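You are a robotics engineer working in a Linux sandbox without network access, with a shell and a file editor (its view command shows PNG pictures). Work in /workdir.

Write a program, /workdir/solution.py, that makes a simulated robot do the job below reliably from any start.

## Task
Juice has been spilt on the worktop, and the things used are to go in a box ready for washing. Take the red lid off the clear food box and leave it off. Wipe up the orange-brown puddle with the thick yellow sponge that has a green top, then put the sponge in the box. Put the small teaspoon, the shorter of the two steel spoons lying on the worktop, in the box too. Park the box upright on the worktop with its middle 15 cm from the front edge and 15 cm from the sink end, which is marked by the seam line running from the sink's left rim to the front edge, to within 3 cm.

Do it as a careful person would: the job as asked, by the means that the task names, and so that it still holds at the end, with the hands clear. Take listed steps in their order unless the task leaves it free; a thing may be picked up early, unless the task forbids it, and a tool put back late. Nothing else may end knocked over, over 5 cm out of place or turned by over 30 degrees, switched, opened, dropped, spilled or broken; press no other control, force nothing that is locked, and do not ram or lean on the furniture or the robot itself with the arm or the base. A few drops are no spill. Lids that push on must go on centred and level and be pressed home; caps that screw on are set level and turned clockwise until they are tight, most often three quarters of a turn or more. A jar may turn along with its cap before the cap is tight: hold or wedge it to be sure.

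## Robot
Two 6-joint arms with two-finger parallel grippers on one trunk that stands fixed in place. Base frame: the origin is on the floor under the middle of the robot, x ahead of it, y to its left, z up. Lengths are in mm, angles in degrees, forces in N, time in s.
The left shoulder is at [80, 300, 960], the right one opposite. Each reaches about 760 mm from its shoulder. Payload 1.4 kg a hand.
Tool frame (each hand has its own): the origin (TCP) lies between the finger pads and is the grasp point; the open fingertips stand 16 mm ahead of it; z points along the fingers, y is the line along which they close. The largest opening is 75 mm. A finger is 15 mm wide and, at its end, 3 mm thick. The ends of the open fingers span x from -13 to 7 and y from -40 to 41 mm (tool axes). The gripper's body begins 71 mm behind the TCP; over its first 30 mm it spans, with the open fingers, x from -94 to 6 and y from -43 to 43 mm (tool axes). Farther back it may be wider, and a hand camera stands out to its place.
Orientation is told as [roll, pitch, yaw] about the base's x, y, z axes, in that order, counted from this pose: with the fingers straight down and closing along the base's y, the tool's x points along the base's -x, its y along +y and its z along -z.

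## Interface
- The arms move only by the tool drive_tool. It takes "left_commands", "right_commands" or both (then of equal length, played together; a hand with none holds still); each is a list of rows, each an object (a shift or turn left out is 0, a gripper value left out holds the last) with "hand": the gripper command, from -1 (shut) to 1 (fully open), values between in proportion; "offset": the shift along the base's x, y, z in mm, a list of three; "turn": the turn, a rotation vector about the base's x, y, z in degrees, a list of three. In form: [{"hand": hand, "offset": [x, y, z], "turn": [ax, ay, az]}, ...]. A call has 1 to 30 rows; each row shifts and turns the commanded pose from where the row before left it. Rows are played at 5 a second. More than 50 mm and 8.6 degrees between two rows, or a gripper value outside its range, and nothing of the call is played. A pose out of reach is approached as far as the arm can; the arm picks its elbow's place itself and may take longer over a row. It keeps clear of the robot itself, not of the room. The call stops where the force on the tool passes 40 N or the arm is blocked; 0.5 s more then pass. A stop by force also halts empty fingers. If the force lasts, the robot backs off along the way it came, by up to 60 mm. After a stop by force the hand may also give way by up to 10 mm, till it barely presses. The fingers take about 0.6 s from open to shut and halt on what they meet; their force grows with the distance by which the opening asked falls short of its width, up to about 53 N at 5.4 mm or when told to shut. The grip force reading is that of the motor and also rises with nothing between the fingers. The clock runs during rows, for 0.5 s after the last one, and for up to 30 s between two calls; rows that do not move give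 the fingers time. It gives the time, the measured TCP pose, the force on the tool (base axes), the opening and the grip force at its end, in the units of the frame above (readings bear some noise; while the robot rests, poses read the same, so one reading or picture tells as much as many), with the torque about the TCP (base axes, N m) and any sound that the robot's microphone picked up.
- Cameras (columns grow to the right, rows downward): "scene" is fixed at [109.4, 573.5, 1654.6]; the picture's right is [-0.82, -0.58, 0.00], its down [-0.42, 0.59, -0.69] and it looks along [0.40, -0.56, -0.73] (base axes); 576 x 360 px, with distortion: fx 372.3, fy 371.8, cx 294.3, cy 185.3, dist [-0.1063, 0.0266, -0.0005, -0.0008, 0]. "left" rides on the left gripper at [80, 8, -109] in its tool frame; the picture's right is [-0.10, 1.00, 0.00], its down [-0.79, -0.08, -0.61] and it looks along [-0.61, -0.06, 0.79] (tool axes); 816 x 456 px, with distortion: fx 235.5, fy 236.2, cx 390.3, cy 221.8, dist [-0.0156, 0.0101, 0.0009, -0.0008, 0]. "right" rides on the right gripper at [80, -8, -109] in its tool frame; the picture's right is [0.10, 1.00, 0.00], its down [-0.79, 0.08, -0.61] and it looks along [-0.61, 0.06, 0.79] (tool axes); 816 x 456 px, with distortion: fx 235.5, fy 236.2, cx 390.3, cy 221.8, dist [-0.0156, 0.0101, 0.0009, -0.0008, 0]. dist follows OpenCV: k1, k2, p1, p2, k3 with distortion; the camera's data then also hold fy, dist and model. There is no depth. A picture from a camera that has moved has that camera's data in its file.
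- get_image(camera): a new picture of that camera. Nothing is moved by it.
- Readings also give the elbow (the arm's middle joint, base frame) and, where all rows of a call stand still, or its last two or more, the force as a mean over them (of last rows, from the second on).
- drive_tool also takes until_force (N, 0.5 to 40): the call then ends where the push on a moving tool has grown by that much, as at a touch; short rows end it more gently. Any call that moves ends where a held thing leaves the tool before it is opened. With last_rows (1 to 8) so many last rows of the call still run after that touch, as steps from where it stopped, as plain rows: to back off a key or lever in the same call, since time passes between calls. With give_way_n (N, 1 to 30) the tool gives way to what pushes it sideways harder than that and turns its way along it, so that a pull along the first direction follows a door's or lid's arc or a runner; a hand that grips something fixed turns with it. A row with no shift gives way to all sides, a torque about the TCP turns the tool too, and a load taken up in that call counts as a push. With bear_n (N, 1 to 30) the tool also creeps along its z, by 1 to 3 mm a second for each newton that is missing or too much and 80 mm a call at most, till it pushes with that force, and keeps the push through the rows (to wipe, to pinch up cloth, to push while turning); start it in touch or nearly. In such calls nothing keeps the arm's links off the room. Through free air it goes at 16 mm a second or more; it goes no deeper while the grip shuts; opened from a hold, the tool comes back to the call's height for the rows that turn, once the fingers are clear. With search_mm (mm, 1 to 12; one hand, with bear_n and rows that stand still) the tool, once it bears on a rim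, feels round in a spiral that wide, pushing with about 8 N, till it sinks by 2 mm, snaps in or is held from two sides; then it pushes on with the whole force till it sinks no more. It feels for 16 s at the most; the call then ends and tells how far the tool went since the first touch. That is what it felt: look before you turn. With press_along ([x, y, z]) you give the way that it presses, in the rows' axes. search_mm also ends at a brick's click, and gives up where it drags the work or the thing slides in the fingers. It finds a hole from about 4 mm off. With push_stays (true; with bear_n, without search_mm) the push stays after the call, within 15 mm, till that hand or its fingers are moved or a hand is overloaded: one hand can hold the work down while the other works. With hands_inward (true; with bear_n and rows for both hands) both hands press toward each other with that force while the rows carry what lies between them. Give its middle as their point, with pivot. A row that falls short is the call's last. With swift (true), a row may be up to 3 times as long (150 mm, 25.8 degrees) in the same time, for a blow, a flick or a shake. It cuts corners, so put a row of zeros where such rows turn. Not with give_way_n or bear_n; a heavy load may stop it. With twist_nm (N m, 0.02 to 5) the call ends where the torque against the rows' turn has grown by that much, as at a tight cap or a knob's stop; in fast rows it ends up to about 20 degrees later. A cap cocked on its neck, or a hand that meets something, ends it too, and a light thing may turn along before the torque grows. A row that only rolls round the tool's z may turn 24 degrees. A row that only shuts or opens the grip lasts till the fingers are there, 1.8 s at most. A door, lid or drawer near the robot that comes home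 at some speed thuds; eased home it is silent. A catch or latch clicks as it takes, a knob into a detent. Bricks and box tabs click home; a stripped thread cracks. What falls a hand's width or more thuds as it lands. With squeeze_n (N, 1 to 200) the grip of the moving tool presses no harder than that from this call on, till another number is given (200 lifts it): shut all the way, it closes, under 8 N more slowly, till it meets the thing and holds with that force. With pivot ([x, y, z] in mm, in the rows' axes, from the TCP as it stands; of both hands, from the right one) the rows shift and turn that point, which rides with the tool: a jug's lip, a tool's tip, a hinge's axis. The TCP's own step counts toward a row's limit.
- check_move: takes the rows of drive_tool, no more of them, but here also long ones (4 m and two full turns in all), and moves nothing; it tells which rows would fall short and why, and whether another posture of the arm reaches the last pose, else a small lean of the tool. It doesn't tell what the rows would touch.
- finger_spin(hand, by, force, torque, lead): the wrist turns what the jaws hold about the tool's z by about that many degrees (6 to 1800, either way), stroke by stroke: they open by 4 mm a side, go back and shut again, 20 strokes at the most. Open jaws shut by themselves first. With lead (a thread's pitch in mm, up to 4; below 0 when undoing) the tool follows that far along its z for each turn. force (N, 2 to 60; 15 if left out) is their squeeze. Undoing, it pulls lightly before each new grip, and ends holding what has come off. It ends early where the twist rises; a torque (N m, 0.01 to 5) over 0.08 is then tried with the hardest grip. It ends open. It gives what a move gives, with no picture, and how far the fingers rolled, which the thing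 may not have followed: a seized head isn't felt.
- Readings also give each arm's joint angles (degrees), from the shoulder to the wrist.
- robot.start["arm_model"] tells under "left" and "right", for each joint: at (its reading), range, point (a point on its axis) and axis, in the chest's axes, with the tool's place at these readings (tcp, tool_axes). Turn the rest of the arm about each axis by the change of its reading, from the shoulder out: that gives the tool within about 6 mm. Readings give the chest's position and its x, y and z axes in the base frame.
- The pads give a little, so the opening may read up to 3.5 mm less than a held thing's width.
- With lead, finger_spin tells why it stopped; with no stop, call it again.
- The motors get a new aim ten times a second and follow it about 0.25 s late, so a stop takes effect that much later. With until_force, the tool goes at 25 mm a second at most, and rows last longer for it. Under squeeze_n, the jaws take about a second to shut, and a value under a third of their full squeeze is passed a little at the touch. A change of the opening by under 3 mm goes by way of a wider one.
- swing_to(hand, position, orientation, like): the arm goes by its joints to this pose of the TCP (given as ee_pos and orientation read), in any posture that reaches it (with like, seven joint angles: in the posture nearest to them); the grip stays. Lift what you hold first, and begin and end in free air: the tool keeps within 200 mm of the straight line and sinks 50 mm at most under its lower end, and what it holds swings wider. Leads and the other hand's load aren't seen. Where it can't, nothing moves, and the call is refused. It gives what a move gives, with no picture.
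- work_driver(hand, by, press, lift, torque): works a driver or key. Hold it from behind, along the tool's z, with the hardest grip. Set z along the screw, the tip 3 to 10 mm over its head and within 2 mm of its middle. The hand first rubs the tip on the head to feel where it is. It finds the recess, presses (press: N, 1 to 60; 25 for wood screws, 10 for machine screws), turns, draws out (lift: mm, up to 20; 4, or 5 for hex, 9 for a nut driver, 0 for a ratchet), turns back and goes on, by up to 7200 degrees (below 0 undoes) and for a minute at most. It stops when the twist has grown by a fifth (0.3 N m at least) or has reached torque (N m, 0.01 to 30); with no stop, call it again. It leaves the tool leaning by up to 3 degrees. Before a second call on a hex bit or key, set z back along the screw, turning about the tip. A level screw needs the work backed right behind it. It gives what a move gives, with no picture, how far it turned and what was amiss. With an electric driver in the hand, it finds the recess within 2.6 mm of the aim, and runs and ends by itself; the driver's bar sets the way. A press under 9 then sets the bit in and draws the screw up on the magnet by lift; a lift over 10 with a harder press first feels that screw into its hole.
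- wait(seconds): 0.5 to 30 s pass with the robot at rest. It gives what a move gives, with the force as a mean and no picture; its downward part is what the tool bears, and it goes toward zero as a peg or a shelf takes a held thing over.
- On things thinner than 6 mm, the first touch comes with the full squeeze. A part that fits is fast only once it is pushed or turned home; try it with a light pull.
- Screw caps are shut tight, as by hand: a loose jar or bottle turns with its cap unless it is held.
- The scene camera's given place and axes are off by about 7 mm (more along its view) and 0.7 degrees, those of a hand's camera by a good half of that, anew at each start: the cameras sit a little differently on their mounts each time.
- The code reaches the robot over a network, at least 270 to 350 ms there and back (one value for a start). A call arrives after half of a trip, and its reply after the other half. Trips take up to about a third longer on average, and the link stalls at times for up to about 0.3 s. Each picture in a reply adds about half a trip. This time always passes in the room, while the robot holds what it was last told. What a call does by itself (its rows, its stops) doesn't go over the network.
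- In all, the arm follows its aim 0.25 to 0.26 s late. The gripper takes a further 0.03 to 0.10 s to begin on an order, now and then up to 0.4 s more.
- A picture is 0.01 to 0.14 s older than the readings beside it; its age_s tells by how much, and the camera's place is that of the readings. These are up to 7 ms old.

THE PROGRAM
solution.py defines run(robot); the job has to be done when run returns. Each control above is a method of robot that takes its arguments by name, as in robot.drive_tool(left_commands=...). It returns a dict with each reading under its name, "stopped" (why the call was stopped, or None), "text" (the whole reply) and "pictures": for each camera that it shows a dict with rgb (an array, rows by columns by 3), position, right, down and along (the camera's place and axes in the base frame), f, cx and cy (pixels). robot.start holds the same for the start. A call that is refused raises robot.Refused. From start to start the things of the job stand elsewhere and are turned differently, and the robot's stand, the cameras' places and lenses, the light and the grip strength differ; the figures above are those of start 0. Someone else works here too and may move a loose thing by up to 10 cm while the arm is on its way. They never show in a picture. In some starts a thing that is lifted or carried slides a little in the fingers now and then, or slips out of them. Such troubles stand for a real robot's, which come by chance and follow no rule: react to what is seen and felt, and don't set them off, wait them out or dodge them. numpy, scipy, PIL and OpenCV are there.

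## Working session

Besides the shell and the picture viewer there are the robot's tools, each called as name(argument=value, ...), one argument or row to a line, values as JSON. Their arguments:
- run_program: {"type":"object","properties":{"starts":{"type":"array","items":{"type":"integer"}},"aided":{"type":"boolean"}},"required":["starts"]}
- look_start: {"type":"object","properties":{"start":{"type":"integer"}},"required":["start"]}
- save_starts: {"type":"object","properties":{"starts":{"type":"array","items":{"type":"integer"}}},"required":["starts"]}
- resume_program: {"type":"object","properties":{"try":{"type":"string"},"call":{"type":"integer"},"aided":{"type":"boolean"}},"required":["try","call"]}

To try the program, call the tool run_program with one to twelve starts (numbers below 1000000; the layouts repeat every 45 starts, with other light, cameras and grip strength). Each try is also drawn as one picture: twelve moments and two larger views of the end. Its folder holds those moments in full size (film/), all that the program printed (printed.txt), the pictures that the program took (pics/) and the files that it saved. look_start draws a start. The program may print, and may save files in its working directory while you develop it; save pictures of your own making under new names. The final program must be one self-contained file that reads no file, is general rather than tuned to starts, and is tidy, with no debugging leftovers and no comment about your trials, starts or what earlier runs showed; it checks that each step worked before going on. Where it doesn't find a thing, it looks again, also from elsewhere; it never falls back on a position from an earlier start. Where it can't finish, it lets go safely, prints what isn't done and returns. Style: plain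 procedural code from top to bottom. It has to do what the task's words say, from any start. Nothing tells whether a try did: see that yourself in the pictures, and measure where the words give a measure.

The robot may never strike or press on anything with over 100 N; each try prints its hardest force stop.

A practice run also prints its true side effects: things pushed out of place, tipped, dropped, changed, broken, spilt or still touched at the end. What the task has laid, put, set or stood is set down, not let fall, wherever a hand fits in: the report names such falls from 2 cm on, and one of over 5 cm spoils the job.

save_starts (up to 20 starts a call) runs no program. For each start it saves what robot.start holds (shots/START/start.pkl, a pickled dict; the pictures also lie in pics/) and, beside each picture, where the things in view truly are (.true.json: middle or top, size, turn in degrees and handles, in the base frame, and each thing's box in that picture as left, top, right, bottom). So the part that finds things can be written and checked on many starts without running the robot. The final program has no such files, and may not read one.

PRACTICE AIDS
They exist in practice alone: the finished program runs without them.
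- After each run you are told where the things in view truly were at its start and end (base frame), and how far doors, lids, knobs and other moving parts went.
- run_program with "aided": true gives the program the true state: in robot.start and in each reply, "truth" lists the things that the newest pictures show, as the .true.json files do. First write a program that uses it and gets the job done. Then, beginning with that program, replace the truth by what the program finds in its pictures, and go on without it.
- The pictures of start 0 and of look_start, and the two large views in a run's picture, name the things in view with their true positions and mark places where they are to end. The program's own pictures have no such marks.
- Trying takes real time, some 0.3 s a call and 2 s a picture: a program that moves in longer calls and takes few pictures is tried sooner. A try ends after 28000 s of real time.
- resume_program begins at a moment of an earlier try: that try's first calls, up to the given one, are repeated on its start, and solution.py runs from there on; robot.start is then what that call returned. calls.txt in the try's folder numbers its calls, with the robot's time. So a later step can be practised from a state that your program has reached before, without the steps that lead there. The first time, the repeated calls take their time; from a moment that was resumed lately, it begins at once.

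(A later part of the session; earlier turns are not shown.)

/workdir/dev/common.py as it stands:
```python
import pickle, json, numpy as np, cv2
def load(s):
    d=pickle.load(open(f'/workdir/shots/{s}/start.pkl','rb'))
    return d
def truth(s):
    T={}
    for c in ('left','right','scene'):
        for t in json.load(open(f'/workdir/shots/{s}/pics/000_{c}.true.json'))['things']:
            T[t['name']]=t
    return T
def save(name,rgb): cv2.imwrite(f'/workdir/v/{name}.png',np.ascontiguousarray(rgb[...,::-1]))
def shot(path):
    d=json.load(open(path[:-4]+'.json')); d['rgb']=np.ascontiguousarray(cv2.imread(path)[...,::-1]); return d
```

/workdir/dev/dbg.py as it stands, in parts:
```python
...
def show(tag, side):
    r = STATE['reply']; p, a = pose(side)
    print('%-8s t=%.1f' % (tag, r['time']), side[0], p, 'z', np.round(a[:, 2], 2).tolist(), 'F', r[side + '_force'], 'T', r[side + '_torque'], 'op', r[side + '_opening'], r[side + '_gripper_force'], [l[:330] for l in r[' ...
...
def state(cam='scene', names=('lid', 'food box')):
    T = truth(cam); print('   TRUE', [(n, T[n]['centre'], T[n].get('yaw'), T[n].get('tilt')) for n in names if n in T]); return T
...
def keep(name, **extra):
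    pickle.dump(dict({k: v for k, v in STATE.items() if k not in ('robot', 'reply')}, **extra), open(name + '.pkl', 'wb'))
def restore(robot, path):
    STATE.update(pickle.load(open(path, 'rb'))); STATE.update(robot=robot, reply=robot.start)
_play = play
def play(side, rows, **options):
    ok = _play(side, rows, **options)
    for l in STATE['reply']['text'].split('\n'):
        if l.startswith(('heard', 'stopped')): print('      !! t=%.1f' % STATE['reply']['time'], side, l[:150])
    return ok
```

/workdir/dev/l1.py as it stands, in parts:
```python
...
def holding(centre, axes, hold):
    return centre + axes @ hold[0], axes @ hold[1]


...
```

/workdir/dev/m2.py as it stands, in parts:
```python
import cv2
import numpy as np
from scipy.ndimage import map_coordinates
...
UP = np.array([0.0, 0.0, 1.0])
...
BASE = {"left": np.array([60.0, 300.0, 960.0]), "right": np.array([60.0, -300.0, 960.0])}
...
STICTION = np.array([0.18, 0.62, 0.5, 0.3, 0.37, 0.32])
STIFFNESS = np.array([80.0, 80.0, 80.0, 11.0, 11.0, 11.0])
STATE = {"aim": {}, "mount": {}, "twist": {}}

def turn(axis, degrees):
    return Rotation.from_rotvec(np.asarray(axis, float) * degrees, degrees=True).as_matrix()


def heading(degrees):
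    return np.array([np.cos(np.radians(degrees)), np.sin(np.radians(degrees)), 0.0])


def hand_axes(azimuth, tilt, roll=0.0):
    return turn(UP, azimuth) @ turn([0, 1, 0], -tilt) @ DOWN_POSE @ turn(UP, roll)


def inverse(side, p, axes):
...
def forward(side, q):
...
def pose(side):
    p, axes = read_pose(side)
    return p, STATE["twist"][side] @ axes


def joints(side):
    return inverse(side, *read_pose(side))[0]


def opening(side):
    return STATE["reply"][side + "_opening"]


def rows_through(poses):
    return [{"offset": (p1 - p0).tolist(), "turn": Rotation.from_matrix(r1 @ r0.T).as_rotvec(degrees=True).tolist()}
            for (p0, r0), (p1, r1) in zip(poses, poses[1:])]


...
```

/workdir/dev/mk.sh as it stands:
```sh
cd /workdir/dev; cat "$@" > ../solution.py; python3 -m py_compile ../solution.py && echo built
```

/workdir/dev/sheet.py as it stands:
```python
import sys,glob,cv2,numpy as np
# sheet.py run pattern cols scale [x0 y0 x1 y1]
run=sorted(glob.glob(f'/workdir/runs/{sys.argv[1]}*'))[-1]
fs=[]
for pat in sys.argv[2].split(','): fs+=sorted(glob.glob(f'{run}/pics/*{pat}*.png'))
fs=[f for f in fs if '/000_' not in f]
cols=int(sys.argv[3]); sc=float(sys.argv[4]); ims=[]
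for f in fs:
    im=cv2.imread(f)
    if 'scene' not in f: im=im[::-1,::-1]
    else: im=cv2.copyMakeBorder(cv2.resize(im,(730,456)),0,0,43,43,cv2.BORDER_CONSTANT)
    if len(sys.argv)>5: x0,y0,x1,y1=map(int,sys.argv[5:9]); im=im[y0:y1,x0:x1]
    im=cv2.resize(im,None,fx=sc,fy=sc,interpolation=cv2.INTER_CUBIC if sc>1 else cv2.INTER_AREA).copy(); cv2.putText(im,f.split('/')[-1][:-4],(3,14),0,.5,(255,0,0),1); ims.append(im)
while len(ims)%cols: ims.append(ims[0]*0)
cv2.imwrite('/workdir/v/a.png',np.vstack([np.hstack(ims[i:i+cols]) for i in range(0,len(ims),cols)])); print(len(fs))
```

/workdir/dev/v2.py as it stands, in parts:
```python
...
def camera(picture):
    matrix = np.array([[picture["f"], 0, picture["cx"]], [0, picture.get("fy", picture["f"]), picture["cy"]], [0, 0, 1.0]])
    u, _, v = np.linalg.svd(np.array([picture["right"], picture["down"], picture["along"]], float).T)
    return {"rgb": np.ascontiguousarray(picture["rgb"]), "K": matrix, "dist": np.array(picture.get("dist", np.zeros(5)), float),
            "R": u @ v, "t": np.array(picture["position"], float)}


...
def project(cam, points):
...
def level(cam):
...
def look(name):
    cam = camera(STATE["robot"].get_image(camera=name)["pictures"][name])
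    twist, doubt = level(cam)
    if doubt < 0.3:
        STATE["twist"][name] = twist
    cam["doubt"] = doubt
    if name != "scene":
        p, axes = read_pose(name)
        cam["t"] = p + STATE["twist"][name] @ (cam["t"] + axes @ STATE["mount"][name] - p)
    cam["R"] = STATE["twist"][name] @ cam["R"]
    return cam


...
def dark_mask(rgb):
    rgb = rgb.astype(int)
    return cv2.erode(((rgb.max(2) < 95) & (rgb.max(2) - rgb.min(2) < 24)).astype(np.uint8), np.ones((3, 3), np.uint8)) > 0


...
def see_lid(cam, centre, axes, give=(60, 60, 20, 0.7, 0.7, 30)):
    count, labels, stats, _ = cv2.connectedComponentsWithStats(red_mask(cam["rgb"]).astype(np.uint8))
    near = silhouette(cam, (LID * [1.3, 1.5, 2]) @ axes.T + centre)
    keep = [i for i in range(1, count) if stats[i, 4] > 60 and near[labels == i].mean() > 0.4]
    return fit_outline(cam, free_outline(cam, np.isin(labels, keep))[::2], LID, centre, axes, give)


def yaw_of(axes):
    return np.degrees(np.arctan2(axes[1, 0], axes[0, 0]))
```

resume_program(
  try="runs/038_start0",
  call=69,
  aided=true,
)

```text
start 0: the program ran to its end; ended at 155 s after 61 calls; force stops 0; side effects: sponge was laid on the spill, not wiped over it; picture: runs/041_start0/film.png
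truly, at the start (base frame, mm): food box middle [620.0, 50.0, 930.0], turned 0.0 degrees; sponge middle [670.0, -160.0, 916.0]; teaspoon middle [616.0, 291.0, 907.0], turned 78.0 degrees; worktop top [760.0, 520.0, 900.0], turned -90.0 degrees; scouring pad middle [530.0, 400.0, 905.0]; top kitchen drawer middle [622.0, 85.0, 777.0], slid to 0.0 (shut 0.0, open 475.0); lid middle [620.0, 50.0, 959.0], turned 0.0 degrees; mug middle [510.0, 684.0, 954.0], turned -90.0 degrees
truly, at the end (base frame, mm): food box middle [517.0, 51.0, 930.0], turned -30.0 degrees; sponge middle [670.0, -160.0, 916.0]; teaspoon middle [616.0, 291.0, 907.0], turned 78.0 degrees; worktop top [760.0, 520.0, 900.0], turned -90.0 degrees; lid middle [517.0, 51.0, 961.0], turned -30.0 degrees; top kitchen drawer middle [622.0, 85.0, 777.0], slid to 0.0 (shut 0.0, open 475.0); second kitchen drawer middle [622.0, 85.0, 634.0], slid to 0.0 (shut 0.0, open 475.0); scouring pad middle [530.0, 400.0, 905.0]; dish brush middle [875.0, 0.0, 920.0], turned 82.0 degrees
truly, parts that move: top kitchen drawer slides from 0 (shut) to 475 (open) mm: 0 at the start, 0 to 0 on the way, 0 at the end; second kitchen drawer slides from 0 (shut) to 475 (open) mm: 0 at the start, 0 to 0 on the way, 0 at the end
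5.9 13.3 []
   TRUE [('lid', [517.0, 48.0, 961.0], -30.0, 0), ('food box', [516.0, 48.0, 930.0], -30.0, 0)]
      !! t=122.5 left heard: snap
   TRUE [('lid', [516.0, 48.0, 961.0], -30.0, 0), ('food box', [516.0, 48.0, 930.0], -30.0, 0)]
err 0.2 -5.5; err -0.7 -3.0; err -0.6 1.7; err 0.0 -0.4; grip6    t=130.8 l [456.2   5.4 968.7] z [0.99, 0.14, 0.01] F [0.5, -1.1, -0.2] T [-0.07, -0.03, -0.05] op 15.9 12.6 []
   TRUE [('lid', [516.0, 48.0, 961.0], -30.0, 0), ('food box', [516.0, 48.0, 930.0], -30.0, 0)]
depth 65.41695381406821
lift     t=133.2 l [456.4   5.8 969.3] z [0.99, 0.14, -0.0] F [1.5, -3.4, -2.2] T [-0.09, -0.04, -0.02] op 15.9 12.0 []
   TRUE [('lid', [517.0, 48.0, 961.0], -30.0, 0), ('food box', [516.0, 48.0, 930.0], -30.0, 0)]
lift     t=134.9 l [456.1   4.9 974. ] z [0.99, 0.14, -0.0] F [-1.0, 0.6, -3.8] T [-0.06, -0.03, -0.06] op 15.9 12.5 []
   TRUE [('lid', [517.0, 49.0, 963.0], -29.0, 4), ('food box', [516.0, 47.0, 933.0], -29.0, 4)]
      !! t=136.5 left stopped in row 1 (left hand): the held thing left the tool; the commanded pose is now the measured one
down     t=136.5 l [456.9   4.9 976.7] z [0.99, 0.14, -0.0] F [-0.9, -0.2, 0.3] T [-0.02, 0.01, 0.04] op 0.0 5.6 ['stopped in row 1 (left hand): the held thing left the tool; the commanded pose is now the measured one']
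   TRUE [('lid', [517.0, 51.0, 961.0], -30.0, 0), ('food box', [517.0, 51.0, 930.0], -30.0, 0)]
   TRUE [('lid', [517.0, 51.0, 961.0], -30.0, 0), ('food box', [517.0, 51.0, 930.0], -30.0, 0)]
err 0.9 -0.6; err 0.4 1.0; grip7    t=145.2 l [456.1   5.2 970.6] z [0.99, 0.14, 0.02] F [-1.4, 3.5, 1.0] T [0.0, 0.04, -0.02] op 0.0 19.8 []
   TRUE [('lid', [517.0, 51.0, 961.0], -30.0, 0), ('food box', [517.0, 51.0, 930.0], -30.0, 0)]
depth 68.21691713686214
lift     t=147.8 l [456.2   5.3 979.4] z [0.99, 0.14, 0.01] F [1.2, 0.2, -1.8] T [-0.07, -0.02, -0.02] op 0.0 19.3 []
   TRUE [('lid', [517.0, 51.0, 961.0], -30.0, 0), ('food box', [517.0, 51.0, 930.0], -30.0, 0)]
lift     t=149.4 l [456.1   5.3 983.7] z [0.99, 0.14, 0.01] F [1.3, -0.9, -2.6] T [-0.02, -0.07, -0.02] op 0.0 20.1 []
   TRUE [('lid', [517.0, 51.0, 961.0], -30.0, 0), ('food box', [517.0, 51.0, 930.0], -30.0, 0)]
down     t=151.9 l [455.4   7.2 972.1] z [0.99, 0.14, 0.01] F [0.0, 0.1, 1.5] T [0.02, 0.05, 0.0] op 0.0 19.6 []
   TRUE [('lid', [517.0, 51.0, 961.0], -30.0, 0), ('food box', [517.0, 51.0, 930.0], -30.0, 0)]
   TRUE [('lid', [517.0, 51.0, 961.0], -30.0, 0), ('food box', [517.0, 51.0, 930.0], -30.0, 0)]
```

```bash
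cd /workdir; cat runs/041*/printed.txt | cut -c1-200 | head -32
```

```text
[51.8 35.9  2.1]
open     t=88.6 l [460.3  11.2 968.6] z [0.99, 0.13, 0.02] F [0.5, -0.7, 0.3] T [-0.01, -0.09, 0.0] op 39.6 0.0 []
   TRUE [('lid', [517.0, 48.0, 961.0], -30.0, 0), ('food box', [516.0, 48.0, 930.0], -30.0, 0)]
err 1.2 -6.3; err -0.4 -1.1; err 0.7 1.2; err 1.0 -0.9; err 0.0 0.8; grip4    t=97.9 l [458.2   6.6 969.2] z [0.99, 0.14, 0.01] F [0.5, -1.6, 0.3] T [0.01, 0.01, 0.04] op 15.9 12.8 []
   TRUE [('lid', [517.0, 48.0, 961.0], -30.0, 0), ('food box', [516.0, 48.0, 930.0], -30.0, 0)]
depth 63.797659707278136
lift     t=100.1 l [457.8   6.4 970.9] z [0.99, 0.14, 0.0] F [-0.7, 0.1, -3.4] T [-0.1, -0.05, -0.04] op 15.9 13.0 []
   TRUE [('lid', [517.0, 48.0, 962.0], -30.0, 1), ('food box', [516.0, 48.0, 930.0], -30.0, 0)]
lift     t=101.9 l [458.1   6.  976.1] z [0.99, 0.14, -0.0] F [0.7, 0.0, -4.9] T [-0.09, -0.02, -0.04] op 15.9 12.8 []
   TRUE [('lid', [517.0, 48.0, 967.0], -30.0, 1), ('food box', [516.0, 48.0, 930.0], -30.0, 0)]
down     t=104.3 l [458.7   6.5 971.6] z [0.99, 0.14, 0.01] F [-1.4, 0.4, 4.1] T [0.08, 0.06, 0.02] op 16.1 13.6 []
   TRUE [('lid', [517.0, 47.0, 965.0], -30.0, 3), ('food box', [516.0, 48.0, 931.0], -30.0, 0)]
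   TRUE [('lid', [516.0, 48.0, 961.0], -30.0, 0), ('food box', [516.0, 48.0, 930.0], -30.0, 0)]
err -0.8 0.2; err -0.9 -2.2; err 0.2 0.6; grip5    t=113.7 l [457.7   6.2 970.2] z [0.99, 0.14, 0.01] F [0.1, 0.0, 0.4] T [-0.03, -0.01, 0.01] op 15.9 13.8 []
   TRUE [('lid', [516.0, 48.0, 961.0], -30.0, 1), ('food box', [516.0, 48.0, 930.0], -30.0, 0)]
depth 65.09121797330211
lift     t=116.1 l [457.8   6.1 971. ] z [0.99, 0.14, 0.01] F [0.0, 0.8, -2.8] T [-0.05, -0.03, 0.03] op 15.9 13.2 []
   TRUE [('lid', [516.0, 48.0, 962.0], -30.0, 1), ('food box', [516.0, 48.0, 930.0], -30.0, 0)]
lift     t=117.7 l [457.7   5.5 976.5] z [0.99, 0.14, 0.01] F [1.1, -2.3, -5.0] T [-0.08, -0.01, -0.02] op 15.9 13.8 []
   TRUE [('lid', [517.0, 48.0, 967.0], -30.0, 1), ('food box', [516.0, 48.0, 930.0], -30.0, 0)]
down     t=120.1 l [457.5   5.8 967.8] z [0.99, 0.14, 0.01] F [-0.1, 0.1, 2.8] T [0.03, 0.06, -0.01] op 15.9 13.3 []
   TRUE [('lid', [517.0, 48.0, 961.0], -30.0, 0), ('food box', [516.0, 48.0, 930.0], -30.0, 0)]
      !! t=122.5 left heard: snap
   TRUE [('lid', [516.0, 48.0, 961.0], -30.0, 0), ('food box', [516.0, 48.0, 930.0], -30.0, 0)]
err 0.2 -5.5; err -0.7 -3.0; err -0.6 1.7; err 0.0 -0.4; grip6    t=130.8 l [456.2   5.4 968.7] z [0.99, 0.14, 0.01] F [0.5, -1.1, -0.2] T [-0.07, -0.03, -0.05] op 15.9 12.6 []
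   TRUE [('lid', [516.0, 48.0, 961.0], -30.0, 0), ('food box', [516.0, 48.0, 930.0], -30.0, 0)]
depth 65.41695381406821
lift     t=133.2 l [456.4   5.8 969.3] z [0.99, 0.14, -0.0] F [1.5, -3.4, -2.2] T [-0.09, -0.04, -0.02] op 15.9 12.0 []
   TRUE [('lid', [517.0, 48.0, 961.0], -30.0, 0), ('food box', [516.0, 48.0, 930.0], -30.0, 0)]
lift     t=134.9 l [456.1   4.9 974. ] z [0.99, 0.14, -0.0] F [-1.0, 0.6, -3.8] T [-0.06, -0.03, -0.06] op 15.9 12.5 []
   TRUE [('lid', [517.0, 49.0, 963.0], -29.0, 4), ('food box', [516.0, 47.0, 933.0], -29.0, 4)]
      !! t=136.5 left stopped in row 1 (left hand): the held thing left the tool; the commanded pose is now the measured one
```

```bash
cd /workdir/dev; python3 - <<'EOF'
s=open('m2.py').read()
a=s.index('def play(');
new='''def play(rows, **options):
    """Play rows of one hand or of both; a stop leaves the motors aiming at where the arms stand."""
    for first in range(0, max(map(len, rows.values())), 30):
        reply = STATE["robot"].drive_tool(**{side + "_commands": rows[side][first:first + 30] for side in rows}, **options)
        STATE["reply"] = reply
        STATE["sounds"] += [word for line in reply["text"].splitlines() if line.startswith("heard") for word in re.findall(r"\\w+", line)]
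        if reply["stopped"]:
            STATE["aim"].update({side: joints(side) for side in BASE})
            return False
    return True


def steer(paths, step, width=None, **options):
    """Take the motors' aim of each hand through its list of joint angles."""
    rows = {side: [] for side in paths}
    for targets in zip(*paths.values()):
        def legs(count):
            return {side: rows_through([forward(side, q) for q in np.linspace(STATE["aim"][side], target, count)])
                    for side, target in zip(paths, targets)}
        pace = max(max(np.linalg.norm(row["offset"]) / step, np.linalg.norm(row["turn"]) / min(7.5, step / 2))
                   for leg in legs(13).values() for row in leg)
        for side, leg in legs(int(12 * pace) + 2).items():
            rows[side] += leg
        STATE["aim"].update(zip(paths, targets))
    for side in rows if width is not None else ():
        rows[side][0]["hand"] = width / 37.5 - 1
    return play(rows, **options)


def solve(side, p, axes):
    return inverse(side, p, STATE["twist"][side].T @ axes)[0]


def loaded(side, q, force):
    """The aim at which the soft arm, standing at q, pushes with this force."""
    levers = np.array([forward(side, q + d)[0] - forward(side, q)[0] for d in 0.01 * np.eye(6)]) / np.radians(10)
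    return q + np.degrees(levers @ np.asarray(force, float) / STIFFNESS)


def aims(side, poses, force=(0, 0, 0)):
    """Joint aims that lead through the poses, each beyond its pose by the friction of the joints."""
    last, targets = joints(side), []
    lead = np.clip(STATE["aim"][side] - loaded(side, last, force), -STICTION, STICTION)
    for p, axes in poses:
        goal = solve(side, p, axes)
        lead = np.where(np.abs(goal - last) > 0.08, np.sign(goal - last) * STICTION, lead)
        targets.append(loaded(side, goal, force) + lead)
        last = goal
    return targets


def trace(side, poses, step=35.0, force=(0, 0, 0), **options):
    return steer({side: aims(side, poses, force)}, step, **options)


def move(side, p, axes=None, step=35.0, tries=1, **options):
    """Go to a pose in free air, and learn from where the arm comes to rest."""
    axes = pose(side)[1] if axes is None else axes
    for attempt in range(tries):
        if attempt and np.linalg.norm(pose(side)[0] - p) < 1.5:
            break
        if not trace(side, [(p, axes)], step, **options):
            return False
        STATE["aim"][side] = joints(side) + np.clip(STATE["aim"][side] - joints(side), -1.1 * STICTION, 1.1 * STICTION)
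    return True


def push(side, q, force, step=15.0):
    return steer({side: [loaded(side, q, force)]}, step)


def grip(side, width, squeeze=200):
    play({side: [{"hand": width / 37.5 - 1}, {}]}, squeeze_n=squeeze)
    return opening(side)
'''
s=s[:a]+new
s=s.replace('import cv2\n','import re\n\nimport cv2\n').replace('"twist": {}}','"twist": {}, "sounds": []}')
open('m3.py','w').write(s)
d=open('dbg.py').read()
d=d.replace('def play(side, rows, **options):\n    ok = _play(side, rows, **options)','def play(rows, **options):\n    ok = _play(rows, **options)').replace("['time'], side, l[:150]","['time'], list(rows), l[:150]")
open('dbg.py','w').write(d)
EOF
cat > e.py <<'EOF'


def run(robot):
    restore(robot,'/workdir/runs/038_start0/s.pkl')
    yaw=-30; n=heading(yaw+90); lid=np.array([516,48,961.]); axes=turn(UP,yaw)
    grip('left',50); p,A=pose('left')
    move('left',p+axes@[-15,-30,8],A,step=15); move('left',lid+axes@[-63,-100,120],hand_axes(0,55,60)); state()
    move('left',lid+axes@[-50,100,110],hand_axes(-50,60,-60),width=0)
    holds={'left':(np.array([0,49+14,0.]),hand_axes(-40,75,-90)),'right':(np.array([0,-49-13,6.]),hand_axes(90,50,0))}
    seen={}
    for side,sg,w in (('left',1,0),('right',-1,36)):
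        c,B=lid,axes
        for away,rise in ((50,50),(25,5),(6,0)):
            move(side,*holding(c+B@[0,sg*away,rise],B,holds[side]),tries=1+(rise==0),width=w); show('near',side)
            if rise:
                c,B,score=see_lid(look(side),c,B); B=turn(UP,yaw_of(B)); print(c,yaw_of(B),score)
        seen[side]=c,B; look(side)
    state(); keep('s',seen=seen,holds=holds)
    n=seen['right'][1][:,1]; u=seen['right'][1][:,0]
    force={'left':-5*n,'right':5*n}
    base={s:holding(*seen[s],holds[s]) for s in BASE}
    def both(ways,f=1,step=8):
        steer({s:aims(s,[(base[s][0]+w,base[s][1]) for w in ways],force[s]*f) for s in BASE},step); show('both','left'); show('','right'); state()
    both([UP*2]); look('left'); look('right')
    both([UP*15]); both([UP*32]); look('left'); look('right')
    both([UP*32-u*55]); both([UP*10-u*55]); look('left'); look('right')
    both([UP*10-u*55],0)
    for side,sg in (('left',1),('right',-1)):
        move(side,base[side][0]+UP*15-u*55+n*sg*30,step=15); look(side)
    state(); look('scene')
EOF
sh mk.sh m3.py v2.py l1.py dbg.py e.py
```

```text
built
```

resume_program(
  try="runs/038_start0",
  call=69,
  aided=true,
)

```text
start 0: the program ran to its end; ended at 134 s after 44 calls; force stops 0; side effects: sponge was laid on the spill, not wiped over it; picture: runs/042_start0/film.png
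truly, at the start (base frame, mm): food box middle [620.0, 50.0, 930.0], turned 0.0 degrees; sponge middle [670.0, -160.0, 916.0]; teaspoon middle [616.0, 291.0, 907.0], turned 78.0 degrees; worktop top [760.0, 520.0, 900.0], turned -90.0 degrees; scouring pad middle [530.0, 400.0, 905.0]; top kitchen drawer middle [622.0, 85.0, 777.0], slid to 0.0 (shut 0.0, open 475.0); lid middle [620.0, 50.0, 959.0], turned 0.0 degrees; mug middle [510.0, 684.0, 954.0], turned -90.0 degrees
truly, at the end (base frame, mm): food box middle [518.0, 49.0, 930.0], turned -29.0 degrees; sponge middle [670.0, -160.0, 916.0]; teaspoon middle [616.0, 291.0, 907.0], turned 78.0 degrees; worktop top [760.0, 520.0, 900.0], turned -90.0 degrees; lid middle [470.0, 77.0, 962.0], turned -29.0 degrees; top kitchen drawer middle [622.0, 85.0, 777.0], slid to 0.0 (shut 0.0, open 475.0); scouring pad middle [530.0, 400.0, 905.0]; second kitchen drawer middle [622.0, 85.0, 634.0], slid to 0.0 (shut 0.0, open 475.0); dish brush middle [875.0, 0.0, 920.0], turned 82.0 degrees; plain spoon middle [756.0, 442.0, 905.0], turned -2.0 degrees; teacup middle [950.0, 200.0, 931.0], turned 110.0 degrees
truly, parts that move: top kitchen drawer slides from 0 (shut) to 475 (open) mm: 0 at the start, 0 to 0 on the way, 0 at the end; second kitchen drawer slides from 0 (shut) to 475 (open) mm: 0 at the start, 0 to 0 on the way, 0 at the end
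4  48.4 957.3] -27.20697891777383 1.0
near     t=108.2 r [476.2 -29.1 963. ] z [0.34, 0.68, -0.65] F [-6.6, -2.7, -2.1] T [-0.03, 0.18, -0.05] op 36.0 0.1 []
[520.5  47.8 958.5] -28.30197840304163 1.0
near     t=110.9 r [489.3 -11.7 965.8] z [0.37, 0.67, -0.64] F [0.8, 0.2, -1.3] T [-0.03, -0.01, 0.01] op 36.0 0.0 []
   TRUE [('lid', [517.0, 48.0, 961.0], -29.0, 0), ('food box', [517.0, 48.0, 930.0], -30.0, 0)]
both     t=113.6 l [545.1  99.3 970. ] z [0.34, -0.9, -0.26] F [2.1, 4.7, -2.4] T [-0.09, -0.04, -0.02] op 0.0 40.7 []
         t=113.6 r [489.6  -8.4 966.9] z [0.36, 0.67, -0.65] F [-9.1, -8.7, -1.7] T [0.08, -0.1, 0.04] op 36.0 0.0 []
   TRUE [('lid', [518.0, 49.0, 961.0], -29.0, 0), ('food box', [518.0, 48.0, 930.0], -29.0, 0)]
both     t=116.8 l [548.3  98.7 983.9] z [0.35, -0.9, -0.26] F [0.9, 5.9, -0.6] T [0.01, 0.01, 0.03] op 0.0 41.1 []
         t=116.8 r [491.3  -8.3 979.8] z [0.37, 0.66, -0.65] F [-12.6, -8.0, -3.5] T [0.03, -0.07, -0.17] op 36.0 0.2 []
   TRUE [('lid', [519.0, 49.0, 973.0], -29.0, 1), ('food box', [518.0, 48.0, 930.0], -29.0, 0)]
both     t=119.0 l [548.2  98.6 999. ] z [0.35, -0.9, -0.26] F [2.6, 3.6, -3.8] T [0.02, -0.03, 0.04] op 0.0 40.7 []
         t=119.0 r [491.4  -8.4 997.4] z [0.37, 0.66, -0.65] F [-1.0, -4.3, -2.9] T [0.02, -0.07, -0.12] op 36.0 0.2 []
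   TRUE [('lid', [519.0, 49.0, 988.0], -29.0, 2), ('food box', [518.0, 48.0, 930.0], -29.0, 0)]
both     t=123.1 l [500.4 123.3 999.7] z [0.35, -0.9, -0.27] F [7.4, 3.5, -0.9] T [0.04, 0.07, 0.14] op 0.0 41.0 []
         t=123.1 r [439.7  17.4 990.9] z [0.35, 0.66, -0.66] F [4.7, -1.4, 3.1] T [-0.08, 0.11, -0.02] op 36.0 0.1 []
   TRUE [('lid', [469.0, 75.0, 986.0], -31.0, 2), ('food box', [518.0, 48.0, 930.0], -29.0, 0)]
both     t=125.3 l [499.6 124.  979.7] z [0.35, -0.9, -0.26] F [2.2, 5.3, 2.1] T [0.08, 0.07, 0.08] op 0.0 40.4 []
         t=125.3 r [439.8  17.5 971.7] z [0.36, 0.66, -0.66] F [-4.8, -6.3, 0.1] T [-0.1, 0.01, -0.04] op 36.0 0.2 []
   TRUE [('lid', [469.0, 75.0, 965.0], -30.0, 10), ('food box', [518.0, 48.0, 930.0], -29.0, 0)]
both     t=128.5 l [501.1 125.3 979.4] z [0.35, -0.9, -0.26] F [-4.6, -0.8, 1.0] T [0.07, -0.01, 0.13] op 0.0 40.3 []
         t=128.5 r [439.4  17.2 969.8] z [0.35, 0.66, -0.66] F [6.7, 4.1, 1.9] T [-0.01, 0.12, 0.08] op 36.0 0.1 []
   TRUE [('lid', [469.0, 75.0, 964.0], -30.0, 9), ('food box', [517.0, 48.0, 930.0], -29.0, 0)]
   TRUE [('lid', [470.0, 77.0, 962.0], -29.0, 7), ('food box', [518.0, 49.0, 930.0], -29.0, 0)]
```

```bash
cd /workdir; cat runs/042*/printed.txt | cut -c1-200 | head -18; python3 dev/sheet.py 042 left,right 5 0.75 200 130 600 456
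```

```text
   TRUE [('lid', [517.0, 48.0, 961.0], -30.0, 0), ('food box', [516.0, 48.0, 930.0], -30.0, 0)]
near     t=98.0 l [ 573.4  143.9 1018. ] z [0.34, -0.91, -0.25] F [-3.1, -0.7, 1.5] T [0.08, 0.04, 0.11] op 0.0 40.9 []
[509.3  49.3 966.2] -30.581049714132416 1.0
near     t=99.9 l [554.2 127.4 963.7] z [0.32, -0.91, -0.27] F [7.4, 1.0, -1.6] T [-0.01, 0.07, -0.06] op 0.0 40.5 []
[512.8  42.  968.4] -30.008984654195743 0.9302325581395349
near     t=102.7 l [547.  101.3 972.4] z [0.33, -0.91, -0.25] F [-1.1, 0.7, 1.0] T [-0.03, 0.05, -0.09] op 0.0 41.0 []
near     t=106.2 r [ 454.6  -48.5 1011.1] z [0.38, 0.66, -0.65] F [0.7, -1.1, 2.2] T [-0.04, 0.07, 0.06] op 36.0 0.2 []
[519.4  48.4 957.3] -27.20697891777383 1.0
near     t=108.2 r [476.2 -29.1 963. ] z [0.34, 0.68, -0.65] F [-6.6, -2.7, -2.1] T [-0.03, 0.18, -0.05] op 36.0 0.1 []
[520.5  47.8 958.5] -28.30197840304163 1.0
near     t=110.9 r [489.3 -11.7 965.8] z [0.37, 0.67, -0.64] F [0.8, 0.2, -1.3] T [-0.03, -0.01, 0.01] op 36.0 0.0 []
   TRUE [('lid', [517.0, 48.0, 961.0], -29.0, 0), ('food box', [517.0, 48.0, 930.0], -30.0, 0)]
both     t=113.6 l [545.1  99.3 970. ] z [0.34, -0.9, -0.26] F [2.1, 4.7, -2.4] T [-0.09, -0.04, -0.02] op 0.0 40.7 []
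         t=113.6 r [489.6  -8.4 966.9] z [0.36, 0.67, -0.65] F [-9.1, -8.7, -1.7] T [0.08, -0.1, 0.04] op 36.0 0.0 []
   TRUE [('lid', [518.0, 49.0, 961.0], -29.0, 0), ('food box', [518.0, 48.0, 930.0], -29.0, 0)]
both     t=116.8 l [548.3  98.7 983.9] z [0.35, -0.9, -0.26] F [0.9, 5.9, -0.6] T [0.01, 0.01, 0.03] op 0.0 41.1 []
         t=116.8 r [491.3  -8.3 979.8] z [0.37, 0.66, -0.65] F [-12.6, -8.0, -3.5] T [0.03, -0.07, -0.17] op 36.0 0.2 []
   TRUE [('lid', [519.0, 49.0, 973.0], -29.0, 1), ('food box', [518.0, 48.0, 930.0], -29.0, 0)]
15
```

View /workdir/v/a.png

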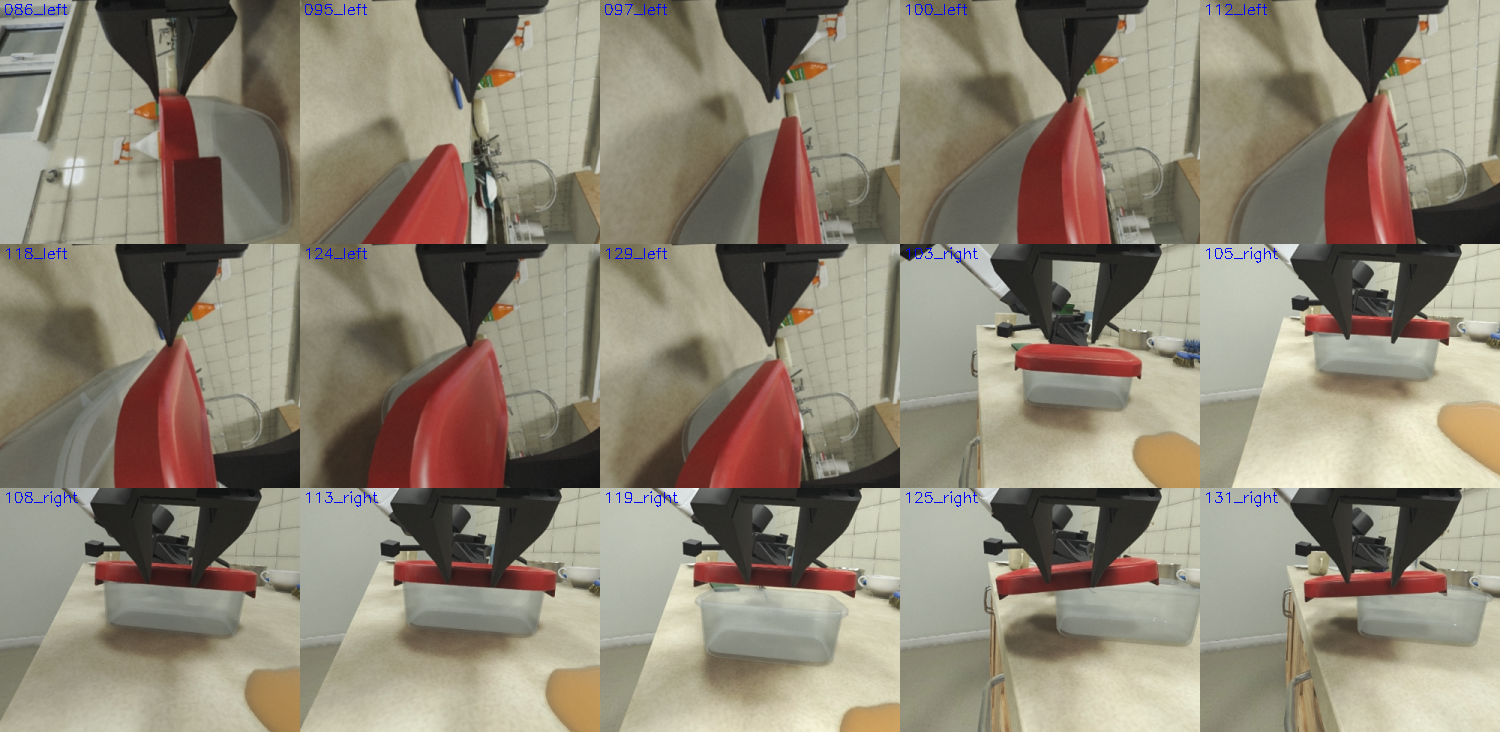

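```bash
cd /workdir/dev; cat > t12.py <<'EOF'
exec(open('m3.py').read()); exec(open('v2.py').read())
from common import *
np.set_printoptions(precision=1,suppress=True,linewidth=200)
acc=[]
xs=np.arange(400,-300,-1.);ys=np.arange(760,-480,-1.)
for s in range(45):
    d=load(s); T=truth(s); b=np.array(T['food box']['centre'],float)
    cam=camera(d['pictures']['scene']); tw,doubt=level(cam); cam['R']=tw@cam['R']
    X,Y=np.meshgrid(xs+b[0],ys+b[1],indexing='ij')
    px=project(cam,np.c_[X.ravel(),Y.ravel(),np.full(X.size,900)]).astype(np.float32).reshape(*X.shape,2)
    im=cv2.remap(cam['rgb'],px[...,0],px[...,1],cv2.INTER_LINEAR).astype(np.float32); im[dark_mask(im.astype(np.uint8))]=np.nan; acc.append(im)
im=np.nan_to_num(np.nanmedian(acc,0)).astype(np.uint8).copy()
for s in range(45):
    T=truth(s); b=np.array(T['food box']['centre'],float)
    P=lambda p:(int(760-(p[1]-b[1])),int(400-(p[0]-b[0])))
    t=T['teaspoon']; c=np.array(t['centre'],float); h=heading(t['yaw'])*70
    cv2.line(im,P(c-h),P(c+h),(0,0,255),1); cv2.circle(im,P(c),2,(0,0,255),-1)
    t=T['sponge']; c=np.array(t['centre'],float); cv2.circle(im,P(c),3,(0,128,0),-1)
    if s==0: print(T['sponge'],T['teaspoon'],T['scouring pad'])
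for y in range(-400,800,100): cv2.putText(im,str(y),(760-y-12,695),0,.4,(255,0,0),1); cv2.line(im,(760-y,675),(760-y,682),(255,0,0))
for x in range(-200,400,100): cv2.putText(im,str(x),(0,400-x+4),0,.4,(255,0,0),1)
save('a',im)
EOF
python3 t12.py 2>&1 | grep -v Warn
```

```text
{'name': 'sponge', 'centre': [670.0, -160.0, 916.0], 'corners': [[719.0, -182.0, 903.0], [671.0, -106.0, 903.0], [621.0, -138.0, 917.0], [669.0, -214.0, 929.0]], 'top_z': 932.0, 'box': [275, 121, 298, 148]} {'name': 'teaspoon', 'centre': [616.0, 291.0, 907.0], 'size': [140.0, 29.0, 14.0], 'yaw': 78.0, 'tilt': 0, 'foot_top_z': [900.0, 914.0], 'handles': [[612.0, 272.0, 907.0]], 'box': [170, 226, 221, 259]} {'name': 'scouring pad', 'centre': [530.0, 400.0, 905.0], 'corners': [[563.0, 342.0, 905.0], [563.0, 458.0, 906.0], [497.0, 458.0, 906.0], [497.0, 342.0, 906.0]], 'top_z': 909.0, 'box': [158, 267, 219, 324]}
```

View /workdir/v/a.png

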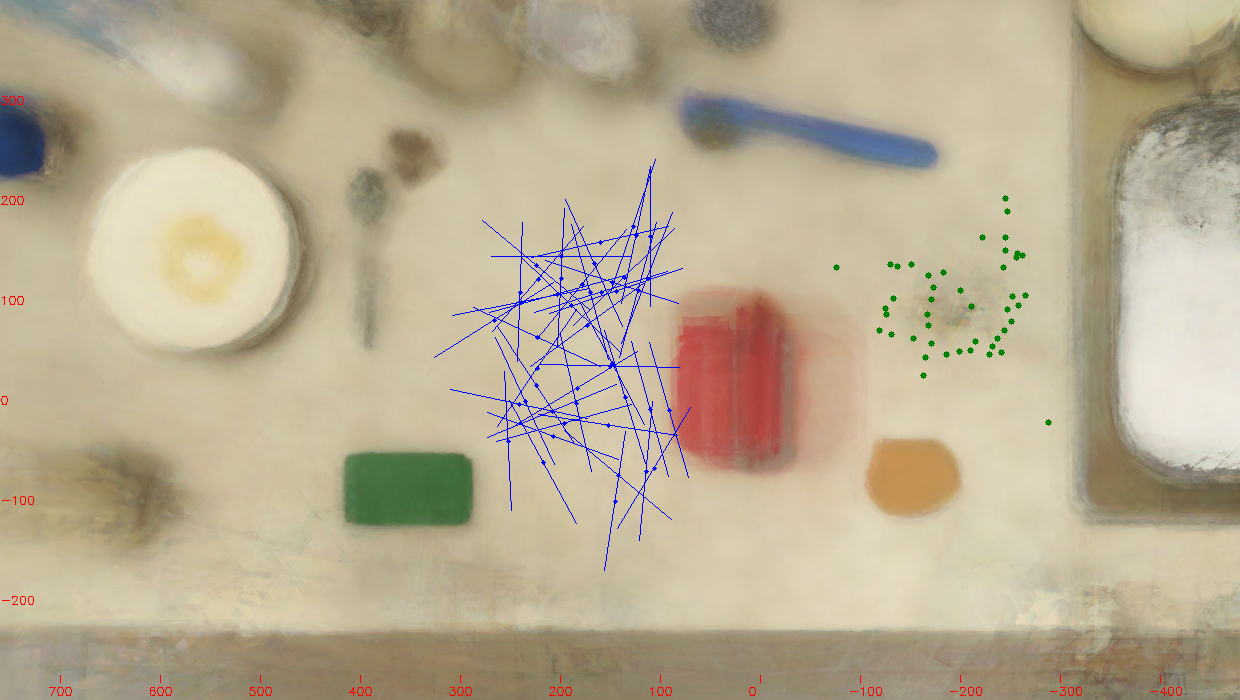

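```bash
cd /workdir/dev; tail -1 ../runs/042*/calls.txt; python3 -c "
from common import *
for s in (0,1): print(truth(s).get('mug'))"; cat > e.py <<'EOF'


def run(robot):
    restore(robot,'/workdir/runs/042_start0/s.pkl')
    for s in BASE: STATE['aim'][s]=joints(s)
    move('right',pose('right')[0]+[-20,-40,50]); move('right',[440,-330,1080],hand_axes(30,40,0),width=75)
    lid=np.array([470,77,962.]); axes=turn(UP,-30); hold=(np.array([-40,49,4.]),hand_axes(-37,80,-90))
    for away in (35,18,0):
        move('left',*holding(lid+axes@[-away/2,away,0],axes,hold),step=20 if away else 8,tries=2,width=56); show('near','left')
        if away:
            lid,B,score=see_lid(look('left'),lid,axes,(20,20,10,6,6,10)); axes=turn(UP,yaw_of(B)); print(lid,yaw_of(B),B[:,2].round(2),score)
    look('left'); grip('left',0,8); show('grip','left'); state(); look('left')
    p,A=pose('left'); move('left',p+UP*45,A,step=10); grip('left',0); show('lift','left'); state(); look('left')
    c,B,score=see_lid(look('left'),lid+UP*40,axes,(20,20,20,10,10,10)); p,A=pose('left'); print('in hand',A.T@(c-p),(A.T@B).round(2),score)
    spot=np.array([510,545,918.]); phi=15
    end=spot+turn(UP,phi)@[-40,49,0]; E=hand_axes(phi-37,70,-90); print(inverse('left',end,E))
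    move('left',[p[0],p[1]+30,1060],A); move('left',[end[0],end[1],1060],hand_axes(phi-37,78,-90)); state(); look('left')
    keep('s')
    for z in (985,965,955):
        move('left',[end[0],end[1],z],E,step=12); show('down','left'); state(); look('left')
    grip('left',0,3); state(); grip('left',26); show('open','left'); state(); look('left')
    for z in (940,932):
        trace('left',[([end[0],end[1],z],E)],step=8); show('down','left'); state(); look('left')
    trace('left',[(np.array([end[0],end[1],932])+turn(UP,phi)@[-20,25,0],E)],step=8); show('out','left'); state(); look('left')
    move('left',np.array([end[0],end[1],1060])+turn(UP,phi)@[-20,10,0],E); state(); look('left'); look('scene')
EOF
sh mk.sh m3.py v2.py l1.py dbg.py e.py
```

```text
113 133.9 s get_image
{'name': 'mug', 'centre': [510.0, 684.0, 954.0], 'size': [129.0, 97.0, 108.0], 'yaw': -90.0, 'tilt': 0, 'foot_top_z': [900.0, 1008.0], 'box': [93, 373, 104, 376]}
None
built
```

resume_program(
  try="runs/042_start0",
  call=113,
  aided=true,
)

```text
start 0: the program ran to its end; ended at 187 s after 49 calls; force stops 0; side effects: sponge was laid on the spill, not wiped over it; picture: runs/043_start0/film.png
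truly, at the start (base frame, mm): food box middle [620.0, 50.0, 930.0], turned 0.0 degrees; sponge middle [670.0, -160.0, 916.0]; teaspoon middle [616.0, 291.0, 907.0], turned 78.0 degrees; worktop top [760.0, 520.0, 900.0], turned -90.0 degrees; scouring pad middle [530.0, 400.0, 905.0]; top kitchen drawer middle [622.0, 85.0, 777.0], slid to 0.0 (shut 0.0, open 475.0); lid middle [620.0, 50.0, 959.0], turned 0.0 degrees; mug middle [510.0, 684.0, 954.0], turned -90.0 degrees
truly, at the end (base frame, mm): food box middle [518.0, 49.0, 930.0], turned -29.0 degrees; sponge middle [670.0, -160.0, 916.0]; teaspoon middle [616.0, 291.0, 907.0], turned 78.0 degrees; worktop top [760.0, 520.0, 900.0], turned -90.0 degrees; lid middle [510.0, 540.0, 913.0], turned 19.0 degrees; mug middle [510.0, 684.0, 954.0], turned -90.0 degrees; scouring pad middle [530.0, 400.0, 905.0]; side plate middle [760.0, 600.0, 910.0], turned -60.0 degrees; plain spoon middle [756.0, 442.0, 905.0], turned -2.0 degrees; side plate middle [520.0, 1000.0, 910.0], turned -90.0 degrees
truly, parts that move: top kitchen drawer slides from 0 (shut) to 475 (open) mm: 0 at the start, 0 to 0 on the way, 0 at the end; second kitchen drawer slides from 0 (shut) to 475 (open) mm: 0 at the start, 0 to 0 on the way, 0 at the end; right pan cupboard door turns from 0 (shut) to 108 (open) degrees: 0 at the start, 0 to 0 on the way, 0 at the end
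36.2 972.1] z [0.39, -0.9, -0.18] F [-4.1, 0.5, 2.4] T [0.05, -0.09, 0.03] op 55.8 0.0 []
grip     t=150.3 l [450.9 135.4 975. ] z [0.39, -0.9, -0.17] F [0.8, 0.5, 0.4] T [-0.07, -0.12, 0.0] op 19.6 5.7 []
   TRUE [('lid', [469.0, 74.0, 968.0], -28.0, 2), ('food box', [518.0, 49.0, 930.0], -29.0, 0)]
lift     t=155.5 l [ 452.   134.9 1021.8] z [0.4, -0.9, -0.17] F [0.2, -0.8, -2.7] T [-0.01, 0.0, -0.05] op 15.9 52.7 []
   TRUE [('lid', [469.0, 75.0, 1006.0], -28.0, 9), ('food box', [518.0, 49.0, 930.0], -29.0, 0)]
in hand [20.1 -0.9 62.1] [[-0.6 -0.8 -0. ]
 [ 0.   0.  -1. ]
 [ 0.8 -0.6 -0. ]] 0.9828571428571429
(array([ 54.7,  43.7,  86.8,  17.2, -66.1, -34.7]), np.float64(101.11264763419564))
   TRUE [('lid', [517.0, 545.0, 1049.0], 17.0, 9), ('food box', [518.0, 49.0, 930.0], -29.0, 0)]
down     t=165.6 l [458.8 582.9 986.7] z [0.87, -0.35, -0.34] F [-1.1, -1.4, -0.9] T [-0.07, -0.08, 0.0] op 15.9 53.2 []
   TRUE [('lid', [514.0, 544.0, 963.0], 18.0, 17), ('food box', [518.0, 49.0, 930.0], -29.0, 0)]
down     t=168.3 l [458.7 582.  967.9] z [0.87, -0.36, -0.33] F [-1.7, -6.7, 0.9] T [0.05, -0.12, 0.14] op 15.9 53.3 []
   TRUE [('lid', [512.0, 543.0, 943.0], 18.0, 19), ('food box', [518.0, 49.0, 930.0], -29.0, 0)]
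down     t=170.5 l [459.7 581.9 966.1] z [0.88, -0.36, -0.32] F [1.0, 5.7, 3.6] T [-0.04, -0.29, 0.04] op 15.9 53.1 []
   TRUE [('lid', [513.0, 542.0, 942.0], 17.0, 18), ('food box', [518.0, 49.0, 930.0], -29.0, 0)]
   TRUE [('lid', [513.0, 541.0, 939.0], 17.0, 15), ('food box', [518.0, 49.0, 930.0], -29.0, 0)]
open     t=174.8 l [458.3 580.5 954.3] z [0.87, -0.35, -0.35] F [-1.6, -3.5, 0.9] T [0.0, -0.09, -0.04] op 26.4 0.0 []
   TRUE [('lid', [511.0, 539.0, 927.0], 14.0, 23), ('food box', [518.0, 49.0, 930.0], -29.0, 0)]
down     t=177.3 l [456.8 581.5 929.5] z [0.86, -0.35, -0.36] F [-0.3, 1.0, 2.3] T [-0.1, 0.0, 0.04] op 26.4 0.4 []
   TRUE [('lid', [512.0, 539.0, 917.0], 17.0, 7), ('food box', [518.0, 49.0, 930.0], -29.0, 0)]
down     t=179.4 l [456.8 581.5 927.4] z [0.87, -0.35, -0.36] F [-0.8, -1.2, 2.0] T [-0.01, 0.08, 0.02] op 26.4 0.0 []
   TRUE [('lid', [512.0, 539.0, 916.0], 17.0, 6), ('food box', [518.0, 49.0, 930.0], -29.0, 0)]
out      t=182.5 l [435.6 599.5 927.1] z [0.86, -0.36, -0.35] F [1.6, 2.6, 1.2] T [0.0, -0.01, -0.01] op 26.3 0.1 []
   TRUE [('lid', [510.0, 540.0, 913.0], 19.0, 3), ('food box', [518.0, 49.0, 930.0], -29.0, 0)]
   TRUE [('lid', [510.0, 540.0, 913.0], 19.0, 3), ('food box', [518.0, 49.0, 930.0], -29.0, 0)]
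```

```bash
cd /workdir; cat runs/043*/printed.txt | cut -c1-200 | head -14; python3 dev/sheet.py 043 left,scene 4 0.47
```

```text
near     t=141.0 l [462.5 178.5 967. ] z [0.39, -0.91, -0.17] F [2.8, 0.9, -1.2] T [0.02, -0.04, 0.0] op 55.8 0.1 []
[460.4  77.2 968.4] -29.71278488553095 [-0.1  0.1  1. ] 0.9333333333333333
near     t=143.9 l [451.  159.6 974.2] z [0.39, -0.91, -0.17] F [2.7, 0.4, -2.8] T [-0.06, -0.02, -0.05] op 55.8 0.1 []
[460.9  72.9 968.1] -29.760846794029554 [-0.1  0.1  1. ] 1.0
near     t=146.3 l [450.  136.2 972.1] z [0.39, -0.9, -0.18] F [-4.1, 0.5, 2.4] T [0.05, -0.09, 0.03] op 55.8 0.0 []
grip     t=150.3 l [450.9 135.4 975. ] z [0.39, -0.9, -0.17] F [0.8, 0.5, 0.4] T [-0.07, -0.12, 0.0] op 19.6 5.7 []
   TRUE [('lid', [469.0, 74.0, 968.0], -28.0, 2), ('food box', [518.0, 49.0, 930.0], -29.0, 0)]
lift     t=155.5 l [ 452.   134.9 1021.8] z [0.4, -0.9, -0.17] F [0.2, -0.8, -2.7] T [-0.01, 0.0, -0.05] op 15.9 52.7 []
   TRUE [('lid', [469.0, 75.0, 1006.0], -28.0, 9), ('food box', [518.0, 49.0, 930.0], -29.0, 0)]
in hand [20.1 -0.9 62.1] [[-0.6 -0.8 -0. ]
 [ 0.   0.  -1. ]
 [ 0.8 -0.6 -0. ]] 0.9828571428571429
(array([ 54.7,  43.7,  86.8,  17.2, -66.1, -34.7]), np.float64(101.11264763419564))
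   TRUE [('lid', [517.0, 545.0, 1049.0], 17.0, 9), ('food box', [518.0, 49.0, 930.0], -29.0, 0)]
29
```

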